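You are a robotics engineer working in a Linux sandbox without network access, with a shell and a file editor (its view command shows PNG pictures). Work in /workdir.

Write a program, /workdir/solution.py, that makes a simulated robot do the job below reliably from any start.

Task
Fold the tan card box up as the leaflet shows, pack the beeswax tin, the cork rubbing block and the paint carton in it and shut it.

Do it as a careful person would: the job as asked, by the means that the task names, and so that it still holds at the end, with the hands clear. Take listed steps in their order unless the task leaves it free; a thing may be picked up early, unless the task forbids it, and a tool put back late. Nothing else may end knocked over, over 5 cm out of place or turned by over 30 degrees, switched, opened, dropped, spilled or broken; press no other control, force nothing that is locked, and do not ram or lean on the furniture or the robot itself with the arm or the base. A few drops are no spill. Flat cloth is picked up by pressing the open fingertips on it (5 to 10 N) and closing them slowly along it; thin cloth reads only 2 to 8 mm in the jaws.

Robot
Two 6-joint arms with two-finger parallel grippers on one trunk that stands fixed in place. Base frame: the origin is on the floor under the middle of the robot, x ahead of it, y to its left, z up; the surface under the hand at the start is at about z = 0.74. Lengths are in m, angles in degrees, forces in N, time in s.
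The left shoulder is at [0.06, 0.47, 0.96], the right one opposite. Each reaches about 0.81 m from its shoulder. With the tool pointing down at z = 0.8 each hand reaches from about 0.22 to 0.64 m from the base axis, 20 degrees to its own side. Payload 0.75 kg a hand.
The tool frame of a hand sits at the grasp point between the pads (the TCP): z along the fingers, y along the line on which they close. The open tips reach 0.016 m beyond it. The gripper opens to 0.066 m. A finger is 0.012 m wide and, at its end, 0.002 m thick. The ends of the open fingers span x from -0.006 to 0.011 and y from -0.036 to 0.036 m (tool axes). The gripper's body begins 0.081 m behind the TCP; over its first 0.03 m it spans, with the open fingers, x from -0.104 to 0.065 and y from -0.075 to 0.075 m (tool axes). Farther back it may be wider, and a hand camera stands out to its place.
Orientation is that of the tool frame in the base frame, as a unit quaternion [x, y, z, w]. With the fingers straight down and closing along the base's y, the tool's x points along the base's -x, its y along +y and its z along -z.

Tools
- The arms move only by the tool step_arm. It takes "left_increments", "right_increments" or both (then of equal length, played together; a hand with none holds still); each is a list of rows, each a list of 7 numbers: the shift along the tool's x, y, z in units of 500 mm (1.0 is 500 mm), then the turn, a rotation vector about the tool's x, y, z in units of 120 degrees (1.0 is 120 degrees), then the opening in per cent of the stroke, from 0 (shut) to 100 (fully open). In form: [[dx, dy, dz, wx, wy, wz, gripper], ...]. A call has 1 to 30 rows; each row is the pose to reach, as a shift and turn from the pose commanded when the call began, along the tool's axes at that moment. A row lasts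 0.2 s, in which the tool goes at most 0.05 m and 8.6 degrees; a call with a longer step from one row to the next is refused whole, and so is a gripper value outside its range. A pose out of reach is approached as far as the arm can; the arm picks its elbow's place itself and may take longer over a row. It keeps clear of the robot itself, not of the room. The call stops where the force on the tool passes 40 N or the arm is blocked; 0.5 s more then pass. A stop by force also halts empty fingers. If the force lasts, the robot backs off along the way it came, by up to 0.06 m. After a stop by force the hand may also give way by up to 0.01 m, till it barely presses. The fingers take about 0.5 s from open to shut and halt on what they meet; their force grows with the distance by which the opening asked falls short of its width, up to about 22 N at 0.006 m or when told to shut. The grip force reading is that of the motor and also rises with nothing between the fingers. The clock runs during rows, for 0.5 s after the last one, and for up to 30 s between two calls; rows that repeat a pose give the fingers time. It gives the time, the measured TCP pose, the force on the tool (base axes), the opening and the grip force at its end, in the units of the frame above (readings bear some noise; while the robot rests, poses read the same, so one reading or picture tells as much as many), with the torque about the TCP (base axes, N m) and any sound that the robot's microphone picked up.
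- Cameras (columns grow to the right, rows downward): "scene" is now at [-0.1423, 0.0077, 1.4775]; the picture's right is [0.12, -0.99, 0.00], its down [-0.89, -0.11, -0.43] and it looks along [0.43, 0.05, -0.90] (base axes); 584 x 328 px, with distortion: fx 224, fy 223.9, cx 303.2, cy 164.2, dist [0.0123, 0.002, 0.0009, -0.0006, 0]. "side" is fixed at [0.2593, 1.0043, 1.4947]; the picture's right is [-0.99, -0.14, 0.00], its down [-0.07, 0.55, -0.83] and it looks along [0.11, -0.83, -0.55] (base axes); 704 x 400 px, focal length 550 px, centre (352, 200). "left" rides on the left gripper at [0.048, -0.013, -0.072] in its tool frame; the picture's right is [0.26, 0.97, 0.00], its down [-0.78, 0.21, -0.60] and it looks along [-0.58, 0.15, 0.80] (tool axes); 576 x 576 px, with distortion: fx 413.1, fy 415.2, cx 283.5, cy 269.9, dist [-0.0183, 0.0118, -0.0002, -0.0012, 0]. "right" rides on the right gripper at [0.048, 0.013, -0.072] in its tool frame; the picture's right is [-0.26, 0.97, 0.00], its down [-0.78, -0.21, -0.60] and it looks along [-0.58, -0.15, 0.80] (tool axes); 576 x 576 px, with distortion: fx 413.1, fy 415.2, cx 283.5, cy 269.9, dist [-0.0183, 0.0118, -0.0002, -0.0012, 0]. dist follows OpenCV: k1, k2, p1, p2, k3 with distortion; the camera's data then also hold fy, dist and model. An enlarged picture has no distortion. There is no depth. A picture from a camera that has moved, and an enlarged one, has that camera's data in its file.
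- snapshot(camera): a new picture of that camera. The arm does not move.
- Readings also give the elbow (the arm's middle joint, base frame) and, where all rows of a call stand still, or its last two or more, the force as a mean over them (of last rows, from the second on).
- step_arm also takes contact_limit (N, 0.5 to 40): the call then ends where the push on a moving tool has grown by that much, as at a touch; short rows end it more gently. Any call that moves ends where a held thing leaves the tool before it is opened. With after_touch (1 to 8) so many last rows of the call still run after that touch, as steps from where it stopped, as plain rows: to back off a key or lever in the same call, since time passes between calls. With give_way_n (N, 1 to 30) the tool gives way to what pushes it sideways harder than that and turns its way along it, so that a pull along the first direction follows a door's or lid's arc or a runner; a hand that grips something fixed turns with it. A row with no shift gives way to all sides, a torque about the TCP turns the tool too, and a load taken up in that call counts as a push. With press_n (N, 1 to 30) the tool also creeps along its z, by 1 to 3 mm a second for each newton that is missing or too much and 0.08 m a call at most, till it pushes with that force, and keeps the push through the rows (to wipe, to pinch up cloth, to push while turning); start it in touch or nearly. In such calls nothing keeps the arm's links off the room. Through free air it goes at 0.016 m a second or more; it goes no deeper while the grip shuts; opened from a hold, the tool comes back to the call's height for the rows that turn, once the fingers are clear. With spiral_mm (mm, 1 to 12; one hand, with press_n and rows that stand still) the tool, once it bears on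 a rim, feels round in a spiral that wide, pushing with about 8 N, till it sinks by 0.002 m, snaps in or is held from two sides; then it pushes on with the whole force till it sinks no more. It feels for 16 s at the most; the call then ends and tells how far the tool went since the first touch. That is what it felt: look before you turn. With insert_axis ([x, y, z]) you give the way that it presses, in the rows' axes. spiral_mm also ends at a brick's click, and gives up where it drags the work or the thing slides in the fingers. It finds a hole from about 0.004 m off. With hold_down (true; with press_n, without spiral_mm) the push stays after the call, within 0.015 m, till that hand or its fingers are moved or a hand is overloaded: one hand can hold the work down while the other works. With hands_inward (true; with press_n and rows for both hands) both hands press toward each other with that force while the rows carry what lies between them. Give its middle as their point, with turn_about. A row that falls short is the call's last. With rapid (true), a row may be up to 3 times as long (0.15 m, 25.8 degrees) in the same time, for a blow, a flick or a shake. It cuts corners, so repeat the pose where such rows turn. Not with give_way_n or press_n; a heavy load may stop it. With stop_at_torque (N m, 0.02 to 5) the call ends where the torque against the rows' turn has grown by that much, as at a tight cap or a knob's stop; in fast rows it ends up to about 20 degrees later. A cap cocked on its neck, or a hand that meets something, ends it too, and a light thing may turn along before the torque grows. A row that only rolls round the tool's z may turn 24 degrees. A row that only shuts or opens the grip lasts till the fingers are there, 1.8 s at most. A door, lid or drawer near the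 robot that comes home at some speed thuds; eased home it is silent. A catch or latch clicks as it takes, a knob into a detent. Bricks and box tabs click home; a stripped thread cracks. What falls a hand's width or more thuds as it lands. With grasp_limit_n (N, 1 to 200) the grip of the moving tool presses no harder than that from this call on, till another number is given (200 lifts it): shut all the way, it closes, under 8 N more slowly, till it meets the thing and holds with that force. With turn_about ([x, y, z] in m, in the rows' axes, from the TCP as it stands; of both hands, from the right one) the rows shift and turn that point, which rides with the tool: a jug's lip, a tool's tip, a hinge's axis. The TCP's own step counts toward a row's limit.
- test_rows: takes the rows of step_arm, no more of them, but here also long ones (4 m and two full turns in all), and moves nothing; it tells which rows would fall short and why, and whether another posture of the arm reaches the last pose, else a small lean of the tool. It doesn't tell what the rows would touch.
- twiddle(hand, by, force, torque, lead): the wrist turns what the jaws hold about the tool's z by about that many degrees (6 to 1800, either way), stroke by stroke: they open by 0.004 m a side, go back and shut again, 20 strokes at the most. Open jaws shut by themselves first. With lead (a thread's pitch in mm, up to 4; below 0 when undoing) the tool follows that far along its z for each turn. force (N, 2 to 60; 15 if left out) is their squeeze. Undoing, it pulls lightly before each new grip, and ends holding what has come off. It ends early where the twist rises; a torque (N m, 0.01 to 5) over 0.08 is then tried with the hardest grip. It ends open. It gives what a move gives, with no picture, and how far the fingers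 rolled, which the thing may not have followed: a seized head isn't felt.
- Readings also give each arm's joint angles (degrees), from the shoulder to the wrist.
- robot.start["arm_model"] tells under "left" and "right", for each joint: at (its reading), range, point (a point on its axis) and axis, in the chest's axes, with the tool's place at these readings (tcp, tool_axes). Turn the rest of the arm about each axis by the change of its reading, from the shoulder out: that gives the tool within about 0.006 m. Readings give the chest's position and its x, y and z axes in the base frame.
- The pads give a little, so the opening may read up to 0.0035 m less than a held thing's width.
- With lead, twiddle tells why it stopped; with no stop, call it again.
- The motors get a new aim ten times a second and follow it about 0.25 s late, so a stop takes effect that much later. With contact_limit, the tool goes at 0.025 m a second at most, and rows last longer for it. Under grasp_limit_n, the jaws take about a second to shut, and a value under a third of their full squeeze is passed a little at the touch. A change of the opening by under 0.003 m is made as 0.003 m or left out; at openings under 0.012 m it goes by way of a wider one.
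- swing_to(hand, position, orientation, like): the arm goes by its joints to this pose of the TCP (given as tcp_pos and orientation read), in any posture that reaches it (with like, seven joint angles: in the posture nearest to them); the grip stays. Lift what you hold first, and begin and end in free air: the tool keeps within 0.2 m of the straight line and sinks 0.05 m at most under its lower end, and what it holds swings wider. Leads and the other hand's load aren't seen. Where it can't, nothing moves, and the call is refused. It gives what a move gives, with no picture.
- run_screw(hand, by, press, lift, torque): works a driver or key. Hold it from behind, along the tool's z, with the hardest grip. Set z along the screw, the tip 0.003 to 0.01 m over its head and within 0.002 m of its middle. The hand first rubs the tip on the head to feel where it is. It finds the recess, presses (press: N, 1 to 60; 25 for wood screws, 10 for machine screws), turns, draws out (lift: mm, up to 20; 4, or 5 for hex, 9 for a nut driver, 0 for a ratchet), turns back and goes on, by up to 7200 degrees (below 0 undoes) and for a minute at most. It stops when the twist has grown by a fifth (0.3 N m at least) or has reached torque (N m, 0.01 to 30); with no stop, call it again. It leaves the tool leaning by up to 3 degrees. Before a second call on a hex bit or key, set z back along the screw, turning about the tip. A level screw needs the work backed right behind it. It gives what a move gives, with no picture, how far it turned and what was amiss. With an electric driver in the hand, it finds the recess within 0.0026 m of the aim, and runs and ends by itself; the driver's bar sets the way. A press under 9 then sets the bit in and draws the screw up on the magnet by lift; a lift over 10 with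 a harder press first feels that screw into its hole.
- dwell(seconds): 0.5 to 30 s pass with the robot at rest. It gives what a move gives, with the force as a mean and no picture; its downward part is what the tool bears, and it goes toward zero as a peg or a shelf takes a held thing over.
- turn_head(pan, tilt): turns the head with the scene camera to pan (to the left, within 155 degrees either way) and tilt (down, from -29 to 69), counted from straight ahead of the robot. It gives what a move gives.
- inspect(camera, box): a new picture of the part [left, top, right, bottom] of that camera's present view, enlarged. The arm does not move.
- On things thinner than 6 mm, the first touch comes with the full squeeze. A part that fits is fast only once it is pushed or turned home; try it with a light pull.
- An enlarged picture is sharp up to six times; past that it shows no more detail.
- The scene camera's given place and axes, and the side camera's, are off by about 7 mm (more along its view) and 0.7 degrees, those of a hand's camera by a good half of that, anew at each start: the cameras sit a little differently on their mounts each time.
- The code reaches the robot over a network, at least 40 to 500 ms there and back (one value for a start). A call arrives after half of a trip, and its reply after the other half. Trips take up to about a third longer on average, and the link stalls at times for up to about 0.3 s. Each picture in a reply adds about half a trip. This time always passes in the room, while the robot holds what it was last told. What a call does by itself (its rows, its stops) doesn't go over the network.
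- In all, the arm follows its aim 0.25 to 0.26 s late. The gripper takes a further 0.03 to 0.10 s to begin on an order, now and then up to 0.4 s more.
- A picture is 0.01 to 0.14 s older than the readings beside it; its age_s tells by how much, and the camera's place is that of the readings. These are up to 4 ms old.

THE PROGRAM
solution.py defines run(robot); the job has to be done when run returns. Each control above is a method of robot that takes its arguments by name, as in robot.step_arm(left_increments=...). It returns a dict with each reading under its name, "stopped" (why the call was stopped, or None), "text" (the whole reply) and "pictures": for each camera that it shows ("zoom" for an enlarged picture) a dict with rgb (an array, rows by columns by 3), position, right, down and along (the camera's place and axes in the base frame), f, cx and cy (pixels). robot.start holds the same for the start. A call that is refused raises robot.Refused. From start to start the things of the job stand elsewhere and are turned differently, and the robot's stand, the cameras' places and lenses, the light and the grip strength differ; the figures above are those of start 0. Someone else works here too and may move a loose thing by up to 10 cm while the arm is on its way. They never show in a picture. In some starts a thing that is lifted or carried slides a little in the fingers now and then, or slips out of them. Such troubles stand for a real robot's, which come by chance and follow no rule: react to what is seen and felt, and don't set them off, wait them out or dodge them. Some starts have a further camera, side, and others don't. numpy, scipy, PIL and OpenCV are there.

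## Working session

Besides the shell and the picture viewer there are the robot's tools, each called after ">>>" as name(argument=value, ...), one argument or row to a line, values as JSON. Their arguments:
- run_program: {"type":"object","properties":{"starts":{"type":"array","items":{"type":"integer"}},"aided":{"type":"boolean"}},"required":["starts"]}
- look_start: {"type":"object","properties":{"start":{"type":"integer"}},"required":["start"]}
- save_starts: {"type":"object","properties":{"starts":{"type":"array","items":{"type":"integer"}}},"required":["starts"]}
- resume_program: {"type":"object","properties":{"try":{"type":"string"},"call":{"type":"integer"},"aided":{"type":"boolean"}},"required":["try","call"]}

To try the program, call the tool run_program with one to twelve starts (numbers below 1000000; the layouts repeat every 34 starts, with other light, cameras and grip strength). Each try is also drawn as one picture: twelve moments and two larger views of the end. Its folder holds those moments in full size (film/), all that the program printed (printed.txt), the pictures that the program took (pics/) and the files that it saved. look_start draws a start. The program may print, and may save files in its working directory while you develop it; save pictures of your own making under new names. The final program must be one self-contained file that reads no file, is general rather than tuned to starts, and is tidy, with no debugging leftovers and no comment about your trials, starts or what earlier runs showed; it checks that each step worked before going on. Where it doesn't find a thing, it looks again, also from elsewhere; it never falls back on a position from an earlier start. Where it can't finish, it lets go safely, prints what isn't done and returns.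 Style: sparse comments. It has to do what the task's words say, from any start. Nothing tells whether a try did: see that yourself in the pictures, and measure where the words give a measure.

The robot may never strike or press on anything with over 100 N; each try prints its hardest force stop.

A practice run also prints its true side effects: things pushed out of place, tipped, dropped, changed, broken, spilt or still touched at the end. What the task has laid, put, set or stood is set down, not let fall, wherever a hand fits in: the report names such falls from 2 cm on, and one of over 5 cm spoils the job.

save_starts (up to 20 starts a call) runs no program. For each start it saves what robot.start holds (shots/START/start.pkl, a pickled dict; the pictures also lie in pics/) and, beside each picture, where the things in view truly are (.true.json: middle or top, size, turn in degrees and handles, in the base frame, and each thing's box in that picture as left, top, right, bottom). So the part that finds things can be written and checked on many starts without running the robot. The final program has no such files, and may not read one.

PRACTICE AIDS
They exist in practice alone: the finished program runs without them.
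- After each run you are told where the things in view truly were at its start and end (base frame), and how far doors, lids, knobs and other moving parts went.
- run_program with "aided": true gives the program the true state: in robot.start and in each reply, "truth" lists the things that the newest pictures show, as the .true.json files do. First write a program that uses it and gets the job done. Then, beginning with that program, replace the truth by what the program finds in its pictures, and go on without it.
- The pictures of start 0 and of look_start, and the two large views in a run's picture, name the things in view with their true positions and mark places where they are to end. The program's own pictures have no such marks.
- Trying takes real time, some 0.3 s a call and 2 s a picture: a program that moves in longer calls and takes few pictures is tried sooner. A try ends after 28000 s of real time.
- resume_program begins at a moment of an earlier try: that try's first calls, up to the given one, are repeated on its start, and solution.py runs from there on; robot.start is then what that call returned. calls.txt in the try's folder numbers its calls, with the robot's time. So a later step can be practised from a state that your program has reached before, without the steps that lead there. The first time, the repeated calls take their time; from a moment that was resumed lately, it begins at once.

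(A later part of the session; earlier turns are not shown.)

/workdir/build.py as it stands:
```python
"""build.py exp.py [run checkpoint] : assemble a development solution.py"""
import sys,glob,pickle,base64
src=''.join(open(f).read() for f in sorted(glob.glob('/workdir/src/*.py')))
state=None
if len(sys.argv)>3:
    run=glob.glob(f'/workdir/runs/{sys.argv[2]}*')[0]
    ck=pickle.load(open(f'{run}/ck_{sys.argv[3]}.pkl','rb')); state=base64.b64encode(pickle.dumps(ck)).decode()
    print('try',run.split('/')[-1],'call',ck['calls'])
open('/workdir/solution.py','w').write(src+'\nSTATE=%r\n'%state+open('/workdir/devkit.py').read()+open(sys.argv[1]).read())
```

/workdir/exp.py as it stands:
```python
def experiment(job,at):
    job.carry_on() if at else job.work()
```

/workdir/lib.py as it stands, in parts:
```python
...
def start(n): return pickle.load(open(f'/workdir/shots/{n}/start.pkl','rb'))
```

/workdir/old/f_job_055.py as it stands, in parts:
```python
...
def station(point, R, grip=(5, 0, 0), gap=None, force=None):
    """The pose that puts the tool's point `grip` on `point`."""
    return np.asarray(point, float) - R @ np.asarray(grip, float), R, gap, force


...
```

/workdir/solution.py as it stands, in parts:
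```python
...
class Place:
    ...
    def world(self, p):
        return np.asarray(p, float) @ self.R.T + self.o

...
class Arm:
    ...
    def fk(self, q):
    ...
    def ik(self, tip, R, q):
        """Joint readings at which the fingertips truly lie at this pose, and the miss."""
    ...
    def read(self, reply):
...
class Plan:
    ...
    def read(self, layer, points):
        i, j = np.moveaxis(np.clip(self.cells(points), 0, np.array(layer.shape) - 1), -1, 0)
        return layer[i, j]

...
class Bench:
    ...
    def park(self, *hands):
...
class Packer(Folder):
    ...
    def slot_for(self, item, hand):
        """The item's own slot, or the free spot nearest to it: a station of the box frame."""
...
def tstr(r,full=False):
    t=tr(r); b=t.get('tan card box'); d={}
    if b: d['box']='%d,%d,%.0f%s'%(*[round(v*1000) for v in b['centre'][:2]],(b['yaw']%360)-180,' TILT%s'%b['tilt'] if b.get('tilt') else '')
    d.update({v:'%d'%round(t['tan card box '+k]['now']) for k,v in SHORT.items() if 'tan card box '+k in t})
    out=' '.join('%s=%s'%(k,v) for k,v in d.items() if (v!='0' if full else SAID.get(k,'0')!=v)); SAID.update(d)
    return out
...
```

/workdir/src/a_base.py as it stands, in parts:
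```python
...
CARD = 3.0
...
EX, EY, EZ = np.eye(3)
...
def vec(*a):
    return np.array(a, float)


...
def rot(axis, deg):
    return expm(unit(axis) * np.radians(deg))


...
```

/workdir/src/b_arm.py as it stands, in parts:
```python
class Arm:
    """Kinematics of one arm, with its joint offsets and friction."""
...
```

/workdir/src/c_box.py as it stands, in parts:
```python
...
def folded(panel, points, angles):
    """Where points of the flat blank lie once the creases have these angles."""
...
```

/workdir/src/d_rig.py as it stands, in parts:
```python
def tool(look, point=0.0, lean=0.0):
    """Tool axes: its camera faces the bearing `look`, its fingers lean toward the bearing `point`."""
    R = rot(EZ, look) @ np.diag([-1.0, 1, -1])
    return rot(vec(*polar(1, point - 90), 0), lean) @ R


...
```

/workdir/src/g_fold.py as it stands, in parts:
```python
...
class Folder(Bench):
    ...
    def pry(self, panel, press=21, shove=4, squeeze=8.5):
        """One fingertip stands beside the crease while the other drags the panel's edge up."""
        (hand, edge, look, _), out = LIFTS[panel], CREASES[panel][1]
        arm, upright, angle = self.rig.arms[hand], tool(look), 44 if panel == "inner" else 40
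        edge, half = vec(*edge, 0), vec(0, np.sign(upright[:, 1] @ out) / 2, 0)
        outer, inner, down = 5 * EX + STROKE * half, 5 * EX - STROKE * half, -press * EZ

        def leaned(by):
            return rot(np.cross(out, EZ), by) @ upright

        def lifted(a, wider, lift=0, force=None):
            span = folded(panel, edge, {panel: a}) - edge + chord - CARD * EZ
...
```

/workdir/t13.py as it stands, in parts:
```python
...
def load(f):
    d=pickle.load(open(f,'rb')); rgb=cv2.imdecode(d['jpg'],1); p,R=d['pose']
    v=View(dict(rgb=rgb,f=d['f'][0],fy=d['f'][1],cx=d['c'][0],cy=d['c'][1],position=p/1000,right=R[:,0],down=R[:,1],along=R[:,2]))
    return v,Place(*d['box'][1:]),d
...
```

```bash
cd /workdir && cat src/h_pack.py src/i_run.py; cat p.sh last.sh lib.py; cat old/dry_055.py
```

```text
FOLDING_PLACE, PACKING_PLACE = Place(380, 42, 0), Place(315, 5, 0)
ITEM_AREA = (210, -450), (730, 480)
# Where the hands need the table beside the blank: ranges of X and Y in the box frame.
ELBOW_ROOM = (((140, 172), (30, 105)), ((125, 160), (-280, -195)), ((-40, 40), (188, 350)), ((-40, 40), (-385, -337)))


def hull(gap):
    """Points on the hand's outside, in the tool's axes from the fingertips."""
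    fingers = [(x, s * (gap / 2 + 2 + 0.47 * h), -h) for s in (1, -1) for h in range(0, 80, 10)
               for x in (-0.4 * h, 10 + 0.25 * h)]
    rail = [(x, y, -90) for x in (-25, 25) for y in np.linspace(-77, 77, 9)]
    cameras = [(x, y, z) for x, z in ((65, -85), (45, -85), (-90, -108), (-117, -108), (-117, -153))
               for y in (-33, -11, 11, 33)]
    return np.array(fingers + rail + cameras)


class Packer(Folder):
    def __init__(self, robot):
        super().__init__(robot)
        self.items = [Item("paint carton", 75, 42, (-0.3, 0.58), (34, 26)),
                      Item("cork rubbing block", 70, 40, (0.66, 0.94), (34, -31)),
                      Item("beeswax tin", 53, 53, (1.07, 1.6), (-44, 0))]
        self.plan = self.foreign = None

    def find_items(self):
        """Look for the items, and chart what else is on the table."""
        for pan, tilt in ((None, None), (20, 45), (-20, 60)):
            if pan is not None:
                self.survey.aim_head(pan, tilt)
            view = self.survey.table_view()
            self.survey.note_hue(view, self.box, self.angles)
            for item in self.items:
                if pan is None or item.place is None:
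                    item.place = self.survey.find_item(view, item, *ITEM_AREA)
                    spotted(self, view, item)
            if pan is None:
                first = view
            if all(item.place or item.stowed for item in self.items):
                break
        if view is not first:
            self.survey.aim_head()
        known = first.cover(self.box, slabs(self.angles))
        for item in self.items:
            if item.place:
                known |= first.cover(item.place, [item.solid])
        self.plan = plan = Plan(first, (150, -520), (780, 520), 3)
        strange = ~colour_masks(plan.rgb)[1] & (first.sample(cv2.dilate(known, np.ones((9, 9))), plan.uv, 0, 0) == 0)
        self.foreign = cv2.morphologyEx(np.float32(strange), cv2.MORPH_OPEN, np.ones((3, 3)))

    def relief(self, without):
        """Heights over the table. What stands at its back is taken to be tall."""
        x = self.plan.points[..., 0]
        heights = np.float32(np.where(x < 185, 100, self.foreign * np.where(x > 600, 300, 45)))
        solids = [self.box.world(slab) for slab in slabs(self.angles)]
        solids += [item.place.world(item.solid + CARD * EZ) for item in self.items if item.place and item is not without]
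        for solid in sorted(solids, key=lambda s: s[:, 2].max()):
            self.plan.paint(heights, solid, solid[:, 2].max() - TABLE)
        return heights

    def fits(self, hand, heights, tip, R, gap):
        """Whether a hand reaches a pose of the base frame and touches nothing there."""
        arm, points = self.rig.arms[hand], tip + hull(gap) @ R.T
        tall = self.plan.read(cv2.dilate(heights, np.ones((3, 3))), points)
        if np.any((tall > 6) & (points[:, 2] < TABLE + tall + 4)):
            return False
        return all(arm.reaches(tip + up * EZ, R) for up in (0, 70))

    def slide(self, item, wanted):
        """Push or pull an item with two fingertips along the shortest free way to a wanted place."""
        heights, place, options = self.relief(item), item.place, []
        outline = place.world(item.outline * (1 + 8 / item.width))
        for bearing in range(0, 360, 15):
            way, cost = vec(*polar(1, bearing), 0), 0
            for length in range(12, 220, 6):
                under = self.plan.read(heights, outline + length * way)
                if under.max() > 30:
                    break
                cost += 6 + 60 * np.mean(under > 0)
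                if wanted(Place(*(place.o + length * way)[:2], place.yaw), heights):
                    options.append((cost, bearing, length))
                    break
        for _, bearing, length in sorted(options):
            way = vec(*polar(1, bearing), 0)
            rear = place.o + way * np.min((place.world(item.outline) - place.o) @ way) + 9 * EZ
            for (turn, lean), hand in product(((0, 10), (0, 28), (180, 28), (0, 42), (180, 42)), HANDS):
                R = tool(bearing + turn, bearing + turn, lean)
                lead = 12 * np.tan(np.radians(lean + 12)) * (turn > 0)
                start, end = (station(rear + s * way, R)[0] for s in (-16 - lead, length + 4 - lead))
                if all(self.fits(hand, heights, tip, R, 26) for tip in np.linspace(start, end, 4)):
                    note('slide', item.name, hand, bearing, length, turn, lean)
                    self.rig.move(hand, (start + 80 * EZ, R, 26), step=40, turn=8)
                    self.rig.move(hand, (start + 25 * EZ,), (start,), step=14)
                    self.rig.settle(hand, 3)
                    self.rig.move(hand, (end,), (end,), (end - 7 * way + 3 * EZ,), (end - 7 * way + 80 * EZ,), step=9)
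                    return
        raise Failed("there is no free way for the %s" % item.name)

    def work_zone(self, margin):
        zone = np.zeros(self.foreign.shape, np.float32)
        for flat, now in zip(slabs({}), slabs(self.angles)):
            self.plan.paint(zone, np.vstack([FOLDING_PLACE.world(flat), self.box.world(now)]), 1)
        zone = cv2.dilate(zone, np.ones((7, 7)))
        for xs, ys in ELBOW_ROOM:
            self.plan.paint(zone, FOLDING_PLACE.world(list(product(xs, ys, (0,)))), 1)
        return cv2.dilate(zone, np.ones((2 * margin // 3 + 1,) * 2))

    def in_the_way(self):
        zone = self.work_zone(0)
        return [item for item in self.items if item.place and self.plan.read(zone, item.place.world(item.outline)).any()]

    def put_aside(self, item):
        zone = self.work_zone(6)
        self.slide(item, lambda place, _: not self.plan.read(zone, place.world(item.outline)).any())

    def bring_near(self, item):
        ring = np.array([(*polar(r, a), 0) for r in (42, 60) for a in range(0, 360, 15)])

        def handy(place, heights):
            near = min(arm.span(place.o) for arm in self.rig.arms.values()) < 550 and place.x < 555
            return near and self.plan.read(heights, place.world(ring)).max() < 10

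        self.slide(item, handy)

    def inside(self, item):
        x, y, _ = self.box.local(item.place.world(item.outline)).T
        return np.abs(x).max() < 82 and -82 < y.min() and y.max() < 68

    def grasp_for(self, item):
        """The hand and the bearing of its camera with which it can take the item from above."""
        heights, options = self.relief(item), []
        for hand, turn in product(HANDS, range(0, 360, 30 if item.round else 180)):
            look = (item.place.yaw + turn + 180) % 360 - 180
            if abs(look - self.rig.arms[hand].bearing(item.place.o)) < 115:
                options.append((abs(look), hand, look))
        for _, hand, look in sorted(options):
            if self.fits(hand, heights, *station(item.place.o + 8 * EZ, tool(look), gap=min(item.width + 22, STROKE))[:3]):
                return hand, look
        return None

    def slot_for(self, item, hand):
        """The item's own slot, or the free spot nearest to it: a station of the box frame."""
        heights = self.relief(item)
        spots = product(range(-48, 49, 4), range(-44, 37, 4), (0, 90 if hand == "right" else -90))
        for x, y, look in sorted([(*item.slot, 0), *spots], key=lambda s: np.hypot(*np.subtract(s[:2], item.slot)) + abs(s[2])):
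            outline = Place(x, y, look).world(item.outline * (1 + 6 / item.width)) - TABLE * EZ
            goal = station((x, y, 9), tool(look), gap=item.width + 8)
            if (np.abs(outline[:, 0]).max() < 81 and np.abs(outline[:, 1] + 3).max() < 70
                    and self.plan.read(heights, self.box.world(outline)).max() < 10
                    and self.fits(hand, heights * (heights < 30), *self.based(hand, *goal)[:3])
                    and self.rig.arms[hand].reaches(self.box.world(goal[0]), self.box.R @ goal[1])):
                return goal
        raise Failed("there is no room in the box for the %s" % item.name)

    def pack(self, item, hand, look):
        rig, arm, gap = self.rig, self.rig.arms[hand], min(item.width + 22, STROKE)
        self.offset[hand][:] = 0
        slot, upright, _, _ = self.slot_for(item, hand)
        floor = CARD * (self.plan.read(self.relief(item), item.place.o) > 0)
        rig.move(hand, station(item.place.o + 95 * EZ, tool(look), gap=gap), step=40, turn=8)
        rig.move(hand, station(item.place.o + 70 * EZ, tool(look)), step=12)
        view = self.survey.hand_view(hand)
        seen = self.survey.find_item(view, item, item.place.o[:2] - 90, item.place.o[:2] + 90)
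        spotted(self, view, item, seen)
        if seen is None or np.linalg.norm(seen.o - item.place.o) > 20:
            raise Failed("the %s isn't where it was" % item.name)
        R = tool(look if item.round else look + (seen.yaw - look + 90) % 180 - 90)
        tip = station(seen.o + (floor + 7) * EZ, R)[0]
        rig.move(hand, (tip + 30 * EZ, R), step=20)
        rig.settle(hand)
        rig.move(hand, (tip,), step=8)
        rig.settle(hand, 2)
        rig.move(hand, *[(tip, R, 0)] * 6, grasp_limit_n=16)
        log(self, hand, 'gripped g%.0f' % arm.grip)
        if abs(arm.width - item.width) > 7:
            raise Failed("the %s isn't in the fingers" % item.name)
        rig.carrying, item.stowed = True, False
        rig.move(hand, (tip + 10 * EZ,), (tip + 66 * EZ,), (tip + 66 * EZ,), step=15)
        self.move(hand, (slot + 64 * EZ, upright), step=30)
        log(self, hand, 'over')
        try:
            self.sight(hand)
        except Failed:
            rig.move(hand, (tip + 66 * EZ, R), (tip + 66 * EZ,), (tip + 15 * EZ,), (tip,), (tip,), step=15)
            raise
        self.move(hand, (slot + 50 * EZ,))
        rig.settle(hand)
        self.move(hand, (slot + 12 * EZ,), step=10)
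        self.move(hand, (slot,), (slot,), step=4)
        log(self, hand, 'down')
        rig.carrying = False
        if abs(arm.width - item.width) > 7 or self.spot(hand)[2] > 22:
            raise Failed("the %s didn't get to the box's floor" % item.name)
        self.move(hand, *[(slot, None, item.width + 8)] * 3, (slot + 70 * EZ,), step=12, grasp_limit_n=200)
        item.stowed = True


class Job(Packer):
    def __init__(self, robot):
        super().__init__(robot)
        self.tries = Counter()
        self.roomy = False

    def fold_step(self):
        """The first step of the leaflet that is still to do: its name, how often it may be tried, and the step."""
        angles = self.angles

        def raised(name):
            if angles[name] < 9:
                return "lifting the " + name, 10, lambda: self.pry(name)
            return "folding the " + name, 4, lambda: self.raise_panel(name)

        if angles["front"] < 80:
            for side in ("near side", "far side"):
                if angles[side] < (70 if angles[side[:-4] + "front ear"] < 40 else 55):
                    return raised(side)
            for ear in ("near front ear", "far front ear"):
                if angles[ear] < 77:
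                    return "folding the " + ear, 4, lambda: self.fold_ear(ear)
            for side in ("near side", "far side"):
                if angles[side] < 86 and self.tries["squaring the " + side] < 3:
                    return "squaring the " + side, 3, lambda: self.square_side(side)
            if angles["front"] + angles["top"] + angles["inner"] < 9:
                return "lifting the inner wall", 10, lambda: self.pry("inner")
            return "folding the front wall", 4, self.fold_front
        if self.tries["seating the front wall"] < (1 if self.rig.clicks > 1 else 2):
            return "seating the front wall", 2, self.seat_front
        for ear in ("near back ear", "far back ear"):
            if angles[ear] < 75:
                return "folding the " + ear, 4, lambda: self.fold_ear(ear)
        for name, least in (("near wing", 85), ("far wing", 85), ("flap", 71)):
            if angles[name] < least and (angles[name] < least - 8 or self.tries["folding the " + name] < 3):
                return raised(name)
        return None

    def room_step(self):
        """What has to be done so that the box lies where the hands can fold it."""
        x, y, _ = FOLDING_PLACE.local(self.box.o)
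        astray = abs(x) > 9 or not -15 < y < 30 or abs(self.box.yaw) > 5
        if astray or not self.roomy:
            self.find_items()
            for item in self.in_the_way():
                if self.tries["moving aside the " + item.name] < 5:
                    return "moving aside the " + item.name, 5, lambda: self.put_aside(item)
            self.roomy = True
        if astray:
            return "moving the box to fold it", 14, lambda: self.drag(FOLDING_PLACE)
        return None

    def pack_step(self):
        if self.box.apart(PACKING_PLACE) > 20:
            return "moving the box to pack it", 5, lambda: self.drag(PACKING_PLACE, y=-162)
        self.find_items()
        loose = [item for item in self.items if item.place and not (item.stowed and self.inside(item))]
        loose.sort(key=lambda item: min(arm.span(item.place.o) for arm in self.rig.arms.values()))
        for item in loose:
            grasp = self.grasp_for(item)
            if grasp:
                return "packing the " + item.name, 6, lambda: self.pack(item, *grasp)
        loose = [item for item in loose if not self.inside(item)]
        for item in sorted(loose, key=lambda item: self.tries["fetching the " + item.name]):
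            return "fetching the " + item.name, 6, lambda: self.bring_near(item)
        for item in self.items:
            if not (item.place or item.stowed):
                return "finding the " + item.name, 2, lambda: self.wait(3)
        return None

    def next_step(self):
        if not self.tries["shutting the lid"]:
            step = self.fold_step()
            step = self.room_step() or step if step else self.pack_step()
            if step:
                return step
        if any(self.angles[name] != angle for name, angle in SHUT.items()):
            return "shutting the lid", 4, self.shut
        return None

    def work(self):
        self.park(*HANDS)
        self.calibrate()
        self.carry_on()

    def carry_on(self):
        while True:
            stage(self)
            step = self.next_step()
            if step is None:
                return
            name, limit, act = step
            self.tries[name] += 1
            if self.tries[name] > limit:
                raise Failed(name + " doesn't succeed")
            note('\n>>', name)
            try:
                act()
                self.park(*HANDS)
            except (Failed, self.rig.robot.Refused) as trouble:
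                print("Trouble in %s: %s" % (name, trouble))
                self.roomy = False
                self.withdraw()
            self.review()
#!/bin/bash
# print the log of the newest run (or the one given)
d=$(ls -d /workdir/runs/${1:-0}* | tail -1); echo $d; grep -v '^$' $d/printed.txt | cut -c1-${2:-190}
#!/bin/bash
# montage of the newest run's pictures: cols width pattern [run]
d=$(ls -d /workdir/runs/${4:-0}* | tail -1); python3 /workdir/mont.py $1 $2 $(ls $d/pics/*.png | grep -v '/000_' | grep -E "${3:-.}" | tail -${N:-30})
import glob,pickle
exec(''.join(open(f).read() for f in sorted(glob.glob('/workdir/src/*.py'))))
np.set_printoptions(precision=1,suppress=True,linewidth=200)
def start(n): return pickle.load(open(f'/workdir/shots/{n}/start.pkl','rb'))
"""Dry run of solution.py on an ideal robot: catches errors, prints clearances."""
import runpy,pickle,sys,os,io,contextlib,numpy as np,itertools
from scipy.spatial import cKDTree
from scipy.spatial.transform import Rotation
os.makedirs('/tmp/dry',exist_ok=True); os.chdir('/tmp/dry')
src=open('/workdir/solution.py').read(); S={'__name__':'sol'}; exec(compile(src,'solution.py','exec'),S)
start=pickle.load(open(f'/workdir/shots/{sys.argv[1] if len(sys.argv)>1 else 4}/start.pkl','rb'))
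def block(x,y,h,d=7):
    g=[np.linspace(a,b,max(2,int((b-a)/d)+1)) for a,b in(x,y,h)]
    P=np.array(list(itertools.product(*g))); m=np.zeros(len(P),bool)
    for k in range(3): m|=(P[:,k]==g[k][0])|(P[:,k]==g[k][-1])
    return P[m]*(1,1,-1)
def cloud(hand,gap):
    s=-1 if hand=='left' else 1
    B=[block((-25,25),(-77,77),(90,115)),block((-37,30),(-40,40),(90,115)),block((30,65),(s*13-22,s*13+22),(85,107)),block((-117,-65),(-25,25),(108,153)),block((-65,-30),(-20,20),(115,135)),block((-30,30),(-35,35),(115,225))]
    F=[(x,sg*(gap/2+y),-h) for sg in(1,-1) for h in np.arange(0,90,4) for x in np.linspace(np.interp(h,(0,50,70,90),(0,-20,-27,-27)),np.interp(h,(0,50,70,90),(10,21,31,31)),5) for y in(min(h*.105,8),min(1.5+h*.47,36))]
    return np.vstack(B),np.array(F)
class Refused(Exception): pass
class Fake:
    Refused=Refused
    def __init__(s): s.start=dict(start); s.job=None; s.n=0
    def reply(s):
        r=dict(start); r['stopped']=None; r['truth']=[]; r['text']=''
        for h,a in s.job.rig.arms.items():
            q=getattr(a,'wanted',a.q); p,R,_=a.fk(q)
            r[h+'_tcp_pos']=p/1000; r[h+'_orientation']=Rotation.from_matrix(R).as_quat(); r[h+'_joint angles']=np.insert(np.degrees(q),2,0); r[h+'_gripper_width']=(a.gap+(5 if 40<a.gap<60 and a.gap!=45 else 0))/1000; r[h+'_finger_force']=10.*(a.gap<60)
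        return r
    def __getattr__(s,k):
        def f(**kw):
            r=s.reply(); r['pictures']={**start['pictures'],'zoom':start['pictures']['scene']}; return r
        return f
fake=Fake(); _make=S['make']
def make(r):
    job,at=_make(r); fake.job=job; return job,at
S['make']=make
def arm_pts(a,q):
    R,t,pts=np.eye(3),np.zeros(3),[]
    for ax,c,d in zip(a.axes,a.points,q-a.at):
        pts.append(R@c+t); Q=S['expm'](ax*d); t,R=t+R@(c-Q@c),R@Q
    return np.vstack([np.linspace(pts[2],pts[4],20)])
BAD={}
_play=S['Rig'].play
def play(self,paths,**o):
    n=max(map(len,paths.values())); worst={}; qs={h:a.q for h,a in self.arms.items()}
    for k in range(n):
        C={}
        for h,a in self.arms.items():
            tip,R,gap=paths[h][min(k,len(paths[h])-1)][:3] if h in paths else (*a.goal,a.gap)
            qs[h],miss=a.ik(tip,R,qs[h]); B,F=cloud(h,gap); C[h]=(B@R.T+tip,F@R.T+tip,arm_pts(a,qs[h]))
            if h in paths:
                A=np.vstack(C[h][:2])
                for key,v in(('deck',np.maximum(A[:,0]-177,A[:,2]-830).min()),('table',C[h][0][:,2].min()-740),('reach',25-miss*20),('elbow',np.degrees(np.abs(np.c_[qs[h],qs[h]]-a.range).min())+10)): worst[h[0]+key]=min(worst.get(h[0]+key,999),v)
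        L,Rr=np.vstack(C['left'][:2]),np.vstack(C['right'][:2])
        d=min(cKDTree(L).query(Rr)[0].min(),cKDTree(L).query(C['right'][2])[0].min()-32,cKDTree(Rr).query(C['left'][2])[0].min()-32)
        worst['hands']=min(worst.get('hands',999),d)
    bad={k:round(float(v)) for k,v in worst.items() if v<15}
    if bad:
        import traceback
        key=' '.join([f'{f.name}:{f.lineno}' for f in traceback.extract_stack() if f.filename=='solution.py' and f.name not in('run','move')][-3:])
        for k,v in bad.items(): BAD.setdefault(key,{})[k]=min(v,BAD.get(key,{}).get(k,99))
    return _play(self,paths,**o)
S['Rig'].play=play
S['Survey'].track=lambda self,view,box,*a:(box,0.9)
S['record']=lambda *a,**k:None
S['Job'].sight=lambda *a,**k:None
CNT={}
def ang(job,n):
    CNT[n]=CNT.get(n,0)+1
    if sys._getframe(1).f_code.co_name=='shut': return 60 if n=='flap' else 0 if CNT.setdefault('s',[]).append(1) or len(CNT['s'])<3 else 14
    return 0 if CNT[n]==1 and sys._getframe(1).f_code.co_name in('raise_panel','fold_front') or ' ear' in n else 88 if 'side' in n and sys._getframe(1).f_code.co_name!='raise_panel' else 16
S['Job'].angle=ang
exec(open('/workdir/drystubs.py').read(),S) if os.path.exists('/workdir/drystubs.py') else 0
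out=io.StringIO()
with contextlib.redirect_stdout(out): S['run'](fake)
t=out.getvalue().strip()
print(t[t.index('FAILED'):] if 'FAILED' in t else t[t.index('Traceback'):][-900:] if 'Traceback' in t else 'dry ok, %d lines'%len(t.splitlines()))

for k,v in BAD.items(): print(' !',v,k)
```

```bash
cd /workdir && cat > dry.py <<'EOF'
"""Dry run of solution.py on an ideal robot: catches errors, prints clearances."""
import pickle,sys,os,io,contextlib,numpy as np,itertools,json,glob
from scipy.spatial import cKDTree
from scipy.spatial.transform import Rotation
os.makedirs('/tmp/dry',exist_ok=True); os.chdir('/tmp/dry')
src=open('/workdir/solution.py').read(); S={'__name__':'sol'}; exec(compile(src,'solution.py','exec'),S)
N=sys.argv[1]; start=pickle.load(open(f'/workdir/shots/{N}/start.pkl','rb'))
T={}
for f in glob.glob(f'/workdir/shots/{N}/**/*.true.json',recursive=True):
    d=json.load(open(f)); d=d if isinstance(d,list) else d.get('things') or d.get('truth') or list(d.values())[0]
    T.update({t['name']:t for t in d})
Place=S['Place']
def tp(n,add=0):
    t=T[n]; return Place(t['centre'][0]*1000,t['centre'][1]*1000,(t.get('yaw',0)+add+180)%360-180)
def block(x,y,h,d=7):
    g=[np.linspace(a,b,max(2,int((b-a)/d)+1)) for a,b in(x,y,h)]
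    P=np.array(list(itertools.product(*g))); m=np.zeros(len(P),bool)
    for k in range(3): m|=(P[:,k]==g[k][0])|(P[:,k]==g[k][-1])
    return P[m]*(1,1,-1)
def cloud(hand,gap):
    s=-1 if hand=='left' else 1
    B=[block((-25,25),(-77,77),(90,115)),block((-37,30),(-40,40),(90,115)),block((30,65),(s*13-22,s*13+22),(85,107)),block((-117,-65),(-25,25),(108,153)),block((-65,-30),(-20,20),(115,135)),block((-30,30),(-35,35),(115,225))]
    F=[(x,sg*(gap/2+y),-h) for sg in(1,-1) for h in np.arange(0,90,4) for x in np.linspace(np.interp(h,(0,50,70,90),(0,-20,-27,-27)),np.interp(h,(0,50,70,90),(10,21,31,31)),5) for y in(min(h*.105,8),min(1.5+h*.47,36))]
    return np.vstack(B),np.array(F)
class Refused(Exception): pass
class Fake:
    Refused=Refused
    def __init__(s): s.start=dict(start); s.job=None; s.n=0; s.held=0
    def reply(s):
        r=dict(start); r['stopped']=None; r['truth']=[]; r['text']=''
        for h,a in s.job.rig.arms.items():
            q=getattr(a,'wanted',a.q); p,R,_=a.fk(q)
            r[h+'_tcp_pos']=p/1000; r[h+'_orientation']=Rotation.from_matrix(R).as_quat(); r[h+'_joint angles']=np.insert(np.degrees(q),2,0); r[h+'_gripper_width']=(max(a.gap,s.held)+(5 if 40<a.gap<60 and a.gap!=45 else 0))/1000; r[h+'_finger_force']=10.*(a.gap<60)
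        return r
    def __getattr__(s,k):
        def f(**kw):
            r=s.reply(); r['pictures']={**start['pictures'],'zoom':start['pictures']['scene']}; return r
        return f
fake=Fake(); _make=S['make']
def make(r):
    job,at=_make(r); fake.job=job; return job,at
S['make']=make
def arm_pts(a,q):
    R,t,pts=np.eye(3),np.zeros(3),[]
    for ax,c,d in zip(a.axes,a.points,q-a.at):
        pts.append(R@c+t); Q=S['expm'](ax*d); t,R=t+R@(c-Q@c),R@Q
    return np.vstack([np.linspace(pts[2],pts[4],20)])
BAD={}
_play=S['Rig'].play
def play(self,paths,**o):
    n=max(map(len,paths.values())); worst={}; qs={h:a.q for h,a in self.arms.items()}
    for k in range(n):
        C={}
        for h,a in self.arms.items():
            tip,R,gap=paths[h][min(k,len(paths[h])-1)][:3] if h in paths else (*a.goal,a.gap)
            qs[h],miss=a.ik(tip,R,qs[h]); B,F=cloud(h,gap); C[h]=(B@R.T+tip,F@R.T+tip,arm_pts(a,qs[h]))
            if h in paths:
                A=np.vstack(C[h][:2])
                for key,v in(('deck',np.maximum(A[:,0]-177,A[:,2]-830).min()),('table',C[h][0][:,2].min()-740),('reach',25-miss*20),('elbow',np.degrees(np.abs(np.c_[qs[h],qs[h]]-a.range).min())+10)): worst[h[0]+key]=min(worst.get(h[0]+key,999),v)
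        L,Rr=np.vstack(C['left'][:2]),np.vstack(C['right'][:2])
        d=min(cKDTree(L).query(Rr)[0].min(),cKDTree(L).query(C['right'][2])[0].min()-32,cKDTree(Rr).query(C['left'][2])[0].min()-32)
        worst['hands']=min(worst.get('hands',999),d)
    bad={k:round(float(v)) for k,v in worst.items() if v<15}
    if bad:
        import traceback
        key=' '.join([f'{f.name}:{f.lineno}' for f in traceback.extract_stack() if f.filename=='solution.py' and f.name not in('run','move','experiment','work','carry_on','<lambda>')][-3:])
        for k,v in bad.items(): BAD.setdefault(key,{})[k]=min(v,BAD.get(key,{}).get(k,99))
    return _play(self,paths,**o)
if '-f' not in sys.argv: S['Rig'].play=play
J=S['Job']; S['record']=S['spotted']=S['checkpoint']=lambda *a,**k:None
J.sight=J.recheck=lambda *a,**k:None
TRUE={}
def calibrate(self):
    self.box=tp('tan card box',180); self.survey.head=S['View'](start['pictures']['scene'],'scene'); self.survey.card_hue['scene']=0.5
    for it in self.items: TRUE[it.name]=tp(it.name)
J.calibrate=calibrate
def review(self):
    self.park(*S['HANDS'])
    for n,ch in self.doubts:
        if n=='back': self.angles.update(S['SHUT'])
    self.doubts=[]
J.review=review
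S['Survey'].note_hue=lambda *a:None
S['Survey'].find_item=lambda self,view,item,*a:TRUE[item.name]
_fi=J.find_items
def find_items(self):
    if self.plan is None:
        S['Survey'].table_view=lambda s:s.head
        _fi(self); x=self.plan.points[...,0]; self.foreign*=(x>640)|((x>470)&(self.plan.points[...,1]>340))
    for it in self.items: it.place=TRUE[it.name]
J.find_items=find_items
_slide=J.slide
def slide(self,item,wanted):
    old=S['note']; got=[]
    S['note']=lambda *a:(got.append(a),old(*a))
    try: _slide(self,item,wanted)
    finally: S['note']=old
    _,_,_,b,l,_,_=[g for g in got if g[0]=='slide'][0]; p=TRUE[item.name]; d=S['polar'](l,b); TRUE[item.name]=Place(p.x+d[0],p.y+d[1],p.yaw)
J.slide=slide
_pack=J.pack
def pack(self,item,hand,look):
    fake.held=item.width; tip,R,_,_=self.slot_for(item,hand)
    try: _pack(self,item,hand,look)
    finally: fake.held=0
    p=self.box.world(tip+5*R[:,0]); TRUE[item.name]=Place(p[0],p[1],self.box.yaw+np.degrees(np.arctan2(-R[1,0],-R[0,0]))); print(hand,round(look),(tip+5*R[:,0]).round()[:2],end='')
J.pack=pack
_ll=J.lift_lid
def ll(self):
    fake.held=3; _ll(self); fake.held=0
J.lift_lid=ll
out=io.StringIO()
S['log']=S['tips']=lambda *a:None
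with contextlib.redirect_stdout(out): S['run'](fake)
t=out.getvalue().strip()
if '-v' in sys.argv: print(t)
else: print(N,' | '.join(l[3:] for l in t.splitlines() if not any(k in l for k in('>> lifting','>> folding','>> seating','clock','>> shutting','>> moving the box'))and l.strip()))
for k,v in BAD.items(): print(' !',v,k)
EOF
python3 build.py exp.py && time python3 dry.py 7 -v
```

```text
>> moving the box to fold it 
>> lifting the near side 
>> folding the near side 
>> lifting the far side Trouble in lifting the far side: the left hand can't reach [485. 107. 754.]

>> lifting the far side Trouble in lifting the far side: the left hand can't reach [485. 107. 754.]

>> lifting the far side Trouble in lifting the far side: the left hand can't reach [485. 107. 754.]

>> lifting the far side Trouble in lifting the far side: the left hand can't reach [485. 107. 754.]

>> lifting the far side Trouble in lifting the far side: the left hand can't reach [485. 107. 754.]

>> lifting the far side Trouble in lifting the far side: the left hand can't reach [485. 107. 754.]

>> lifting the far side Trouble in lifting the far side: the left hand can't reach [485. 107. 754.]

>> lifting the far side Trouble in lifting the far side: the left hand can't reach [485. 107. 754.]

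>> lifting the far side Trouble in lifting the far side: the left hand can't reach [485. 107. 754.]

>> lifting the far side Trouble in lifting the far side: the left hand can't reach [485. 107. 754.]

FAILED lifting the far side doesn't succeed ['experiment:1575', 'work:1452', 'carry_on:1463'] 
clock 0 real 17 cpu 17
 ! {'ldeck': 9} pry:973 descend:895
 ! {'ldeck': 8} pry:974
 ! {'ldeck': 11} pry:979
 ! {'ldeck': 11} pry:980
 ! {'ldeck': 13, 'lreach': -344, 'lelbow': 12} pry:983
 ! {'ldeck': 10} raise_panel:1013 descend:892
 ! {'ldeck': 9} raise_panel:1013 descend:895
real	0m18.782s
user	0m17.165s
sys	0m0.296s
```

```bash
cd /workdir && ls old && grep -n "far side\|def pry" -A1 old/f_job_055.py | head -40; sed -n '/def pry/,/def swept/p' old/f_job_055.py; sed -n 970,985p solution.py
```

```text
dry_055.py
f_job_055.py
5:    "near side": ("left", (-140.3, 60), 90, 146), "far side": ("left", (140.3, 60), 90, 146),
6-    "near wing": ("right", (-127.7, -250), -90, 150), "far wing": ("right", (127.7, -250), -90, 150),
--
151:    def pry(self, hand, panel, edge, upright, angle, press=21, shove=4, squeeze=8.5):
152-        """One fingertip stands beside the crease while the other drags the panel's edge up."""
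    def pry(self, hand, panel, edge, upright, angle, press=21, shove=4, squeeze=8.5):
        """One fingertip stands beside the crease while the other drags the panel's edge up."""
        arm, out = self.rig.arms[hand], CREASES[panel][1]
        edge, half = vec(*edge, 0), vec(0, np.sign(upright[:, 1] @ out) / 2, 0)
        outer, inner, down = 5 * EX + STROKE * half, 5 * EX - STROKE * half, -press * EZ

        def leaned(by):
            return rot(np.cross(out, EZ), by) @ upright

        def lifted(a, wider, lift=0, force=None):
            span = folded(panel, edge, {panel: a}) - edge + chord - CARD * EZ
            gap, lean = np.linalg.norm(span), np.degrees(np.arctan2(span[2], span @ out))
            return station(foot + lift * EZ, leaned(lean), 5 * EX - gap * half, min(gap + wider, STROKE), force)

        self.release()
        self.relocate()
        spot = edge + 3 * out
        self.descend(hand, station(spot + 7 * EZ, leaned(-4.5), outer, STROKE), 68, skip=())
        self.move(hand, station(spot - 2 * EZ, leaned(-4.5), outer, force=-5 * EZ), step=3)
        self.offset[hand][2] -= self.spot(hand, outer)[2]
        tips(self, hand, 'land', out)
        self.move(hand, station(spot - STROKE * out + 2 * EZ, leaned(-2.6), inner, force=down))
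        self.move(hand, *[(None, None, 48, down)] * 6, grasp_limit_n=squeeze)
        tips(self, hand, 'shut', out)
        foot, chord = self.spot(hand, 5 * EX - arm.width * half) * (1, 1, 0) + 2 * EZ, arm.width * out
        self.move(hand, *[lifted(a, -12, 0, down - shove * out) for a in np.r_[0.3:3.1:0.3, 4, 5, 7, 9, 12:angle + 1:4]])
        log(self, hand, 'up from %.0f ff%.0f' % (chord @ out, arm.grip))
        self.wait(6)
        self.move(hand, lifted(angle, 0, 1), lifted(angle, 0, 5), lifted(0.75 * angle, 8, 8), lifted(0.5 * angle, 8, 13),
                  grasp_limit_n=200)
        tip = self.spot(hand)
        self.move(hand, (tip + 10 * out + 15 * EZ,), (tip + 20 * out + 50 * EZ, leaned(5)))
        self.relocate()

    def swept(self, name, angle, force=0, off=0):

        self.doubt(panel, range(0, 34, 2))
        spot, self.offset[hand][2] = edge + 3 * out, 0
        self.descend(hand, station(spot + 7 * EZ, leaned(-4.5), outer, STROKE), 68, skip=())
        self.move(hand, station(spot - 2 * EZ, leaned(-4.5), outer, force=-5 * EZ), step=3)
        if self.spot(hand, outer)[2] > 10:
            raise Failed("something lies beside the %s" % panel)
        self.offset[hand][2] = -self.spot(hand, outer)[2]
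        tips(self, hand, 'land', out)
        self.move(hand, station(spot - STROKE * out + 2 * EZ, leaned(-2.6), inner, force=down))
        self.move(hand, *[(None, None, 48, down)] * 6, grasp_limit_n=squeeze)
        tips(self, hand, 'shut', out)
        foot, chord = self.spot(hand, 5 * EX - arm.width * half) * (1, 1, 0) + 2 * EZ, arm.width * out
        self.move(hand, *[lifted(a, -12, 0, down - shove * out) for a in np.r_[2:10:3, 12:angle + 1:4]])
        log(self, hand, 'up from %.0f ff%.0f' % (chord @ out, arm.grip))
        if arm.grip > 2:
```

```bash
cd /workdir && grep -n "def work" -A40 old/f_job_055.py | head -70; grep -n "def raise_panel" -A22 old/f_job_055.py; cat > t18.py <<'EOF'
from lib import *
st=start(7); a=Arm('left',st); print(np.degrees(a.range).T)
box=Place(380,42,0); out=EX; edge=vec(140.3,60,0); upright=tool(90); half=vec(0,np.sign(upright[:,1]@out)/2,0)
for w in(53,57,60):
  foot=edge+3*out-66*out+2*EZ; chord=w*out; q=a.q
  for an in(0,10,20,30,40):
    span=folded('far side',edge,{'far side':an})-edge+chord-CARD*EZ
    gap,lean=np.linalg.norm(span),np.degrees(np.arctan2(span[2],span@out))
    tip,R,_,_=station(foot,rot(np.cross(out,EZ),lean)@upright,5*EX-gap*half)
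    q,m=a.ik(box.world(tip),R,q); print(w,an,round(lean),box.world(tip),np.degrees(q),round(m,1))
EOF
python3 t18.py
```

```text
199:    def raise_panel(self, name):
200-        (hand, edge, look, over), (parent, out, _) = LIFTS[name], CREASES[name]
201-        for _ in range(6):
202-            if self.angle(name) > 7:
203-                break
204-            self.pry(hand, name, edge, tool(look), 40)
205-        else:
206-            raise Failed("the %s doesn't lift" % name)
207-        self.hold(other(hand), -3 * out, y=-162 if parent == "lid" else None)
208-        self.relocate()
209-        start = self.angle(name)
210-        self.descend(hand, self.swept(name, start, off=4), 45)
211-        for part in np.array_split(np.linspace(start, over, 14), 3):
212-            self.move(hand, *[self.swept(name, a, 4) for a in part])
213-            log(self, hand, 'a%d' % part[-1])
214-        self.rig.insist(hand, self.box.R @ rot(np.cross(out, EZ), over) @ EZ, 4)
215-        self.wait(12)
216-        log(self, hand, 'held')
217-        self.move(hand, *[self.swept(name, a, off=3) for a in np.linspace(over - 10, 0.5 * over - 3, 8)])
218-        self.rise(hand, 40)
219-        log(self, hand, 'back')
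220-
221-    def square_side(self, name):
[[-175. -104.    2. -175. -105. -175.]
 [ 175.   70.  178.  175.  126.  175.]]
53 0 -3 [483.8 107.  740.5] [ 39.8  58.8  52.4   2.2  71.3 129. ] 0.0
53 10 6 [483.6 107.  744.7] [ 42.1  52.3  64.8  -4.7  58.5 134.4] 0.0
53 20 15 [482.6 107.  748.9] [ 44.8  47.7  74.7 -14.5  47.5 143.6] 0.0
53 30 25 [480.9 107.  752.8] [ 47.6  44.7  82.8 -29.1  39.1 158.3] 0.0
53 40 34 [478.6 107.  756.4] [ 50.6  43.1  89.4 -49.4  34.6 172.7] 22.3
57 0 -3 [485.8 107.  740.5] [ 39.7  59.1  51.9   2.1  71.3 129. ] 0.0
57 10 6 [485.6 107.  744.7] [ 41.9  52.9  63.7  -4.3  59.3 133.9] 0.0
57 20 14 [484.6 107.  748.9] [ 44.3  48.4  73.2 -13.1  48.9 142.1] 0.0
57 30 23 [482.9 107.  752.8] [ 47.   45.2  81.1 -25.8  40.5 154.8] 0.0
57 40 32 [480.6 107.  756.4] [ 49.8  43.4  87.7 -43.8  35.4 172.7] 1.3
60 0 -3 [487.3 107.  740.5] [ 39.6  59.2  51.5   2.   71.4 128.9] 0.0
60 10 5 [487.1 107.  744.7] [ 41.7  53.3  62.9  -4.   59.9 133.6] 0.0
60 20 13 [486.1 107.  748.9] [ 44.   48.8  72.1 -12.2  49.9 141. ] 0.0
60 30 22 [484.4 107.  752.8] [ 46.5  45.6  79.9 -23.8  41.6 152.6] 0.0
60 40 30 [482.1 107.  756.4] [ 49.2  43.6  86.4 -40.   36.1 169.2] 0.0
```

```bash
cd /workdir && grep -h "up from" runs/0[345]*/printed.txt | sed 's/ m .* w/ w/' | cut -c1-110 | tail -70
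```

```text
up from 63 ff9 l 110,64,5 w62 F 13,-6,16 box=377,47,741,0 LS=11
(22, 0, 9.5) up from 62 ff8 l 111,64,6 w61 F 9,-6,21 box=377,47,741,0 LS=11
(22, 4, 9.5) up from 62 ff8 l 111,65,5 w62 F 16,-7,19 box=376,47,741,0 LS=11
(17, 0, 6.5) up from 61 ff1 l 111,64,6 w57 F 6,-4,17 box=375,47,741,0
(22, 0, 7) up from 61 ff6 l 111,65,6 w61 F 10,-6,19 box=375,46,741,0 LS=11 RS=86
(22, 4, 7) up from 60 ff6 l 112,65,6 w60 F 16,-7,18 box=376,46,741,0 LS=11
(19, 4, 8) up from 63 ff4 l 110,64,6 w62 F 15,-8,16 box=375,46,741,0 LS=11
up from 61 ff0 l 106,65,16 w45 F 4,-2,20 box=376,48,741,0 LS=1
up from 62 ff6 l 106,64,16 w58 F 12,-6,18 box=375,47,741,0 LS=40
up from 61 ff6 l 5,155,18 w58 F -10,18,24 box=372,50,741,1 WT=19 IW=22
up from 61 ff6 l 3,155,17 w58 F -8,18,25 box=372,49,742,1 WT=17 IW=24
up from 60 ff5 l 3,155,17 w57 F -7,18,24 box=372,49,742,1 WT=18 IW=22
up from 48 ff0 r -95,-255,22 w33 F -7,-5,4 
up from 48 ff0 r -96,-256,23 w33 F -8,-6,2 
up from 48 ff0 r -97,-258,23 w33 F -8,-5,3 
up from 49 ff0 r -99,-255,16 w33 F -12,-4,14 box=375,48,742,1
up from 48 ff0 r -99,-255,16 w34 F -12,-3,15 box=382,51,742,2
up from 50 ff0 r -99,-255,16 w35 F -13,-2,17 box=387,54,742,3
up from 49 ff9 r -103,-255,7 w42 F -10,-3,14 RW=6
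up from 58 ff7 r 95,-254,3 w57 F 15,5,19 LW=11
up from 61 ff8 r 4,-309,3 w60 F -5,-9,17 FL=11
up from 60 ff0 r -97,-255,14 w43 F -7,-4,16 box=372,47,742,0
up from 58 ff0 r -96,-255,14 w43 F -8,-5,19 box=373,49,742,1
up from 56 ff8 r -97,-257,14 w53 F -14,-7,24 RW=40
up from 60 ff0 r -97,-255,14 w46 F -9,-6,19 box=372,47,742,0 RW=1
up from 59 ff8 r -97,-256,14 w54 F -15,-9,26 RW=39
up from 63 ff0 r 93,-255,14 w47 F 3,4,22 
up from 61 ff0 r 92,-253,14 w46 F 4,3,22 box=374,54,742,1 LW=2
up from 62 ff5 r 93,-255,14 w58 F 9,4,19 LW=43
up from 61 ff6 r 4,-303,13 w57 F -7,-14,23 box=376,53,742,0 FL=38
```

```bash
cd /workdir && sed -i 's/arm, upright, angle = self.rig.arms\[hand\], tool(look), 44/arm, upright, angle = self.rig.arms[hand], tool(-abs(look)), 44/' src/g_fold.py && sed -i 's/(5 if 40<a.gap<60 and a.gap!=45 else 0)/(12 if a.gap==48 else 0)/' dry.py && python3 build.py exp.py && time python3 dry.py 7 -v
```

```text
>> moving the box to fold it 
>> lifting the near side 
>> folding the near side 
>> lifting the far side 
>> folding the far side 
>> folding the near front ear 
>> folding the far front ear 
>> lifting the inner wall 
>> folding the front wall 
>> seating the front wall 
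>> seating the front wall 
>> folding the near back ear 
>> folding the far back ear 
>> lifting the near wing 
>> folding the near wing 
>> lifting the far wing 
>> folding the far wing 
>> lifting the flap 
>> folding the flap 
>> moving the box to pack it 
>> packing the beeswax tin right 69 [-44.   0.]
>> fetching the cork rubbing block slide cork rubbing block right 210 114 180 42 
>> packing the cork rubbing block right -72 [ 34. -31.]
>> fetching the paint carton Trouble in fetching the paint carton: there is no free way for the paint carton

>> fetching the paint carton Trouble in fetching the paint carton: there is no free way for the paint carton

>> fetching the paint carton Trouble in fetching the paint carton: there is no free way for the paint carton

>> fetching the paint carton Trouble in fetching the paint carton: there is no free way for the paint carton

>> fetching the paint carton Trouble in fetching the paint carton: there is no free way for the paint carton

>> fetching the paint carton Trouble in fetching the paint carton: there is no free way for the paint carton

FAILED fetching the paint carton doesn't succeed ['experiment:1575', 'work:1452', 'carry_on:1463'] 
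clock 0 real 36 cpu 34
 ! {'ldeck': 9} pry:973 descend:895
 ! {'ldeck': 8} pry:974
 ! {'ldeck': 11} pry:979
 ! {'ldeck': 11} pry:980
 ! {'ldeck': 14} pry:983
 ! {'ldeck': 10} raise_panel:1013 descend:892
 ! {'ldeck': 9} raise_panel:1013 descend:895
 ! {'ltable': 15} fold_front:1080 descend:895
 ! {'hands': 15} fold_front:1089 lock_front:1094
 ! {'relbow': 13} bring_near:1294 slide:1264
real	0m36.618s
user	0m34.130s
sys	0m0.167s
```

```bash
cd /workdir && cat t11.py t12.py; ls shots | tr '\n' ' '; python3 - <<'EOF'
import json,glob
for n in range(34):
    T={}
    for f in glob.glob(f'/workdir/shots/{n}/**/*.true.json',recursive=True):
        d=json.load(open(f)); d=d if isinstance(d,list) else d.get('things') or d.get('truth') or list(d.values())[0]
        T.update({t['name']:t for t in d})
    print(n,' '.join('%s(%d,%d,%d)'%(k[:5],t['centre'][0]*1000,t['centre'][1]*1000,t.get('yaw',0)) for k,t in T.items() if 'centre' in t and not k.startswith('tan card box ')))
EOF
```

```text
from lib import *
import sys
tiles=[]
for s in map(int,sys.argv[1:]):
    st=start(s); v=View(st['pictures']['scene'])
    xs,ys=np.arange(860,140,-3.0),np.arange(600,-560,-3.0)
    g=np.stack([*np.meshgrid(xs,ys,indexing='ij'),np.full((len(xs),len(ys)),TABLE)],-1)
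    uv=v.pixels(g.reshape(-1,3)).reshape(len(xs),len(ys),2).astype(np.float32)
    im=cv2.remap(v.rgb,uv,None,cv2.INTER_LINEAR)
    for p in Place(380,42,0).world(blank_edges()[0]): im[int((860-p[0])/3),int((600-p[1])/3)]=(255,255,255)
    for x in(600,700): im[int((860-x)/3),::6]=(255,0,0)
    cv2.putText(im,str(s),(4,20),0,0.7,(255,255,0),2); tiles.append(im)
cv2.imwrite('m.png',np.vstack([np.hstack(tiles[i:i+4]) for i in range(0,len(tiles),4)])[...,::-1])
from lib import *
import json
def truth(s):
    d={}
    for f in glob.glob(f'shots/{s}/pics/*.true.json'):
        j=json.load(open(f)); j=j if isinstance(j,list) else j.get('things',j)
        d.update({t['name']:t for t in j})
    return d
if __name__=='__main__':
    R={}
    for s in range(34):
        st=start(s); T=truth(s)
        for cam in('scene','side'):
            if cam not in st['pictures']: continue
            v=View(st['pictures'][cam])
            for n in('beeswax tin','cork rubbing block','paint carton','tan card box'):
                c=vec(*T[n]['centre'])*1000+(0,0,10 if n[0]!='t' else 0)
                P=c+np.array([(x,y,0) for x in np.arange(-12,13,3) for y in np.arange(-12,13,3)])
                uv=v.pixels(P).round().astype(int)
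                if uv.min()<0 or uv[:,0].max()>=v.rgb.shape[1] or uv[:,1].max()>=v.rgb.shape[0]: continue
                px=v.rgb[uv[:,1],uv[:,0]].astype(float); px=px[px.sum(1)>=np.median(px.sum(1))]; m=np.median(px,0)
                if m[0]>1.25*m[2] and m[0]>60: R.setdefault(n,[]).append((s,cam,m))
    for n,v in R.items():
        m=np.array([x[2] for x in v]); q=lambda a:np.percentile(a,[0,10,50,90,100]).round(2).tolist()
        print(n,len(v),'r',q(m[:,0]),'g/r',q(m[:,1]/m[:,0]),'b/r',q(m[:,2]/m[:,0]),'hue',q((m[:,1]-m[:,2])/(m[:,0]-m[:,2])))
    card={x[:2]:x[2] for x in R['tan card box']}
    for n in list(R)[:3]:
        m=np.array([x[2]/card[x[:2]] for x in R[n] if x[:2] in card]); print(n,'rel r',q(m[:,0]),'g/r',q(m[:,1]/m[:,0]),'b/r',q(m[:,2]/m[:,0]))
0 1 10 11 12 13 14 15 16 17 18 19 2 20 21 22 23 24 25 26 27 28 29 3 30 31 32 33 4 5 6 7 8 9 0 tan c(313,-31,-178) beesw(497,124,24) cork (568,-62,-152) paint(464,262,-45)
1 tan c(332,65,-171) beesw(569,-133,-36) cork (545,17,175) paint(568,260,-86)
2 tan c(374,-95,-173) beesw(590,-138,132) cork (596,57,106) paint(486,200,155)
3 tan c(350,-19,166) beesw(542,-214,15) cork (588,-96,95) paint(561,52,58)
4 tan c(326,27,-175) beesw(567,-113,-142) cork (519,7,99) paint(542,131,9)
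5 tan c(342,-11,174) beesw(539,-107,155) cork (564,86,-3) paint(620,201,-118)
6 tan c(344,-67,-154) beesw(553,-118,-36) cork (553,127,54) paint(515,228,39)
7 tan c(382,-2,-179) beesw(594,-267,9) cork (614,-112,108) paint(589,57,-151)
8 tan c(347,-32,170) beesw(538,-17,-103) cork (562,132,54) paint(442,273,119)
9 tan c(294,60,-167) beesw(588,-172,-162) cork (576,127,93) paint(467,292,-164)
10 tan c(315,-8,-166) beesw(619,262,56) cork (493,173,-143) paint(581,12,80)
11 tan c(389,-73,148) beesw(550,-260,-99) cork (613,153,-149) paint(509,170,-71)
12 tan c(353,-76,-168) beesw(578,-116,103) cork (568,1,168) paint(567,122,33)
13 tan c(312,97,-172) beesw(608,234,35) cork (536,8,-74) paint(453,323,-46) taper(532,503,-90)
14 tan c(358,-71,-171) beesw(586,-57,82) cork (551,103,9) paint(476,194,92) taper(532,411,-90)
15 tan c(373,22,-170) beesw(556,-92,-113) cork (475,252,169) paint(548,64,111)
16 tan c(336,-95,-179) beesw(524,-339,95) cork (530,-120,-95) paint(579,116,10)
17 tan c(343,82,166) beesw(568,99,-76) cork (527,-24,134) paint(572,252,-176) taper(532,453,-90)
18 tan c(349,51,-178) beesw(538,-79,145) cork (534,-255,-75) paint(546,95,-78)
19 tan c(331,-159,-161) beesw(581,-205,-69) cork (577,-80,-28) paint(521,67,107) taper(532,311,-90)
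20 tan c(348,-57,166) beesw(594,24,148) cork (550,-195,53) paint(520,179,-169)
21 tan c(292,75,162) beesw(550,284,-34) cork (503,-181,16) paint(561,159,-171)
22 tan c(283,-14,-164) beesw(549,-135,44) cork (509,-7,-134) paint(581,123,-81)
23 tan c(345,70,-179) beesw(532,-180,95) cork (548,-41,154) paint(565,154,-74)
24 tan c(375,25,173) beesw(552,-259,133) cork (601,-93,67) paint(587,87,-131)
25 tan c(342,-149,161) beesw(562,25,177) cork (605,-132,-32) paint(481,129,-127)
26 tan c(313,27,-168) beesw(568,-140,32) cork (505,21,-80) paint(562,135,-38)
27 tan c(338,-63,174) beesw(558,-153,82) cork (538,134,6) paint(430,197,-50)
28 tan c(288,-52,168) beesw(502,-180,-162) cork (513,-14,-173) paint(565,83,-75)
29 tan c(339,-152,-157) beesw(589,-223,36) cork (564,-119,-104) paint(438,110,106)
30 tan c(323,-46,-153) beesw(526,-13,-61) cork (514,98,-7) paint(452,258,42)
31 tan c(351,149,-167) beesw(555,-131,74) cork (577,173,-77) paint(588,281,26)
32 tan c(325,-54,156) beesw(533,-142,-3) cork (589,40,92) paint(597,177,13)
33 tan c(365,-23,-169) beesw(573,-66,-72) cork (646,108,-64) paint(554,177,59)
```

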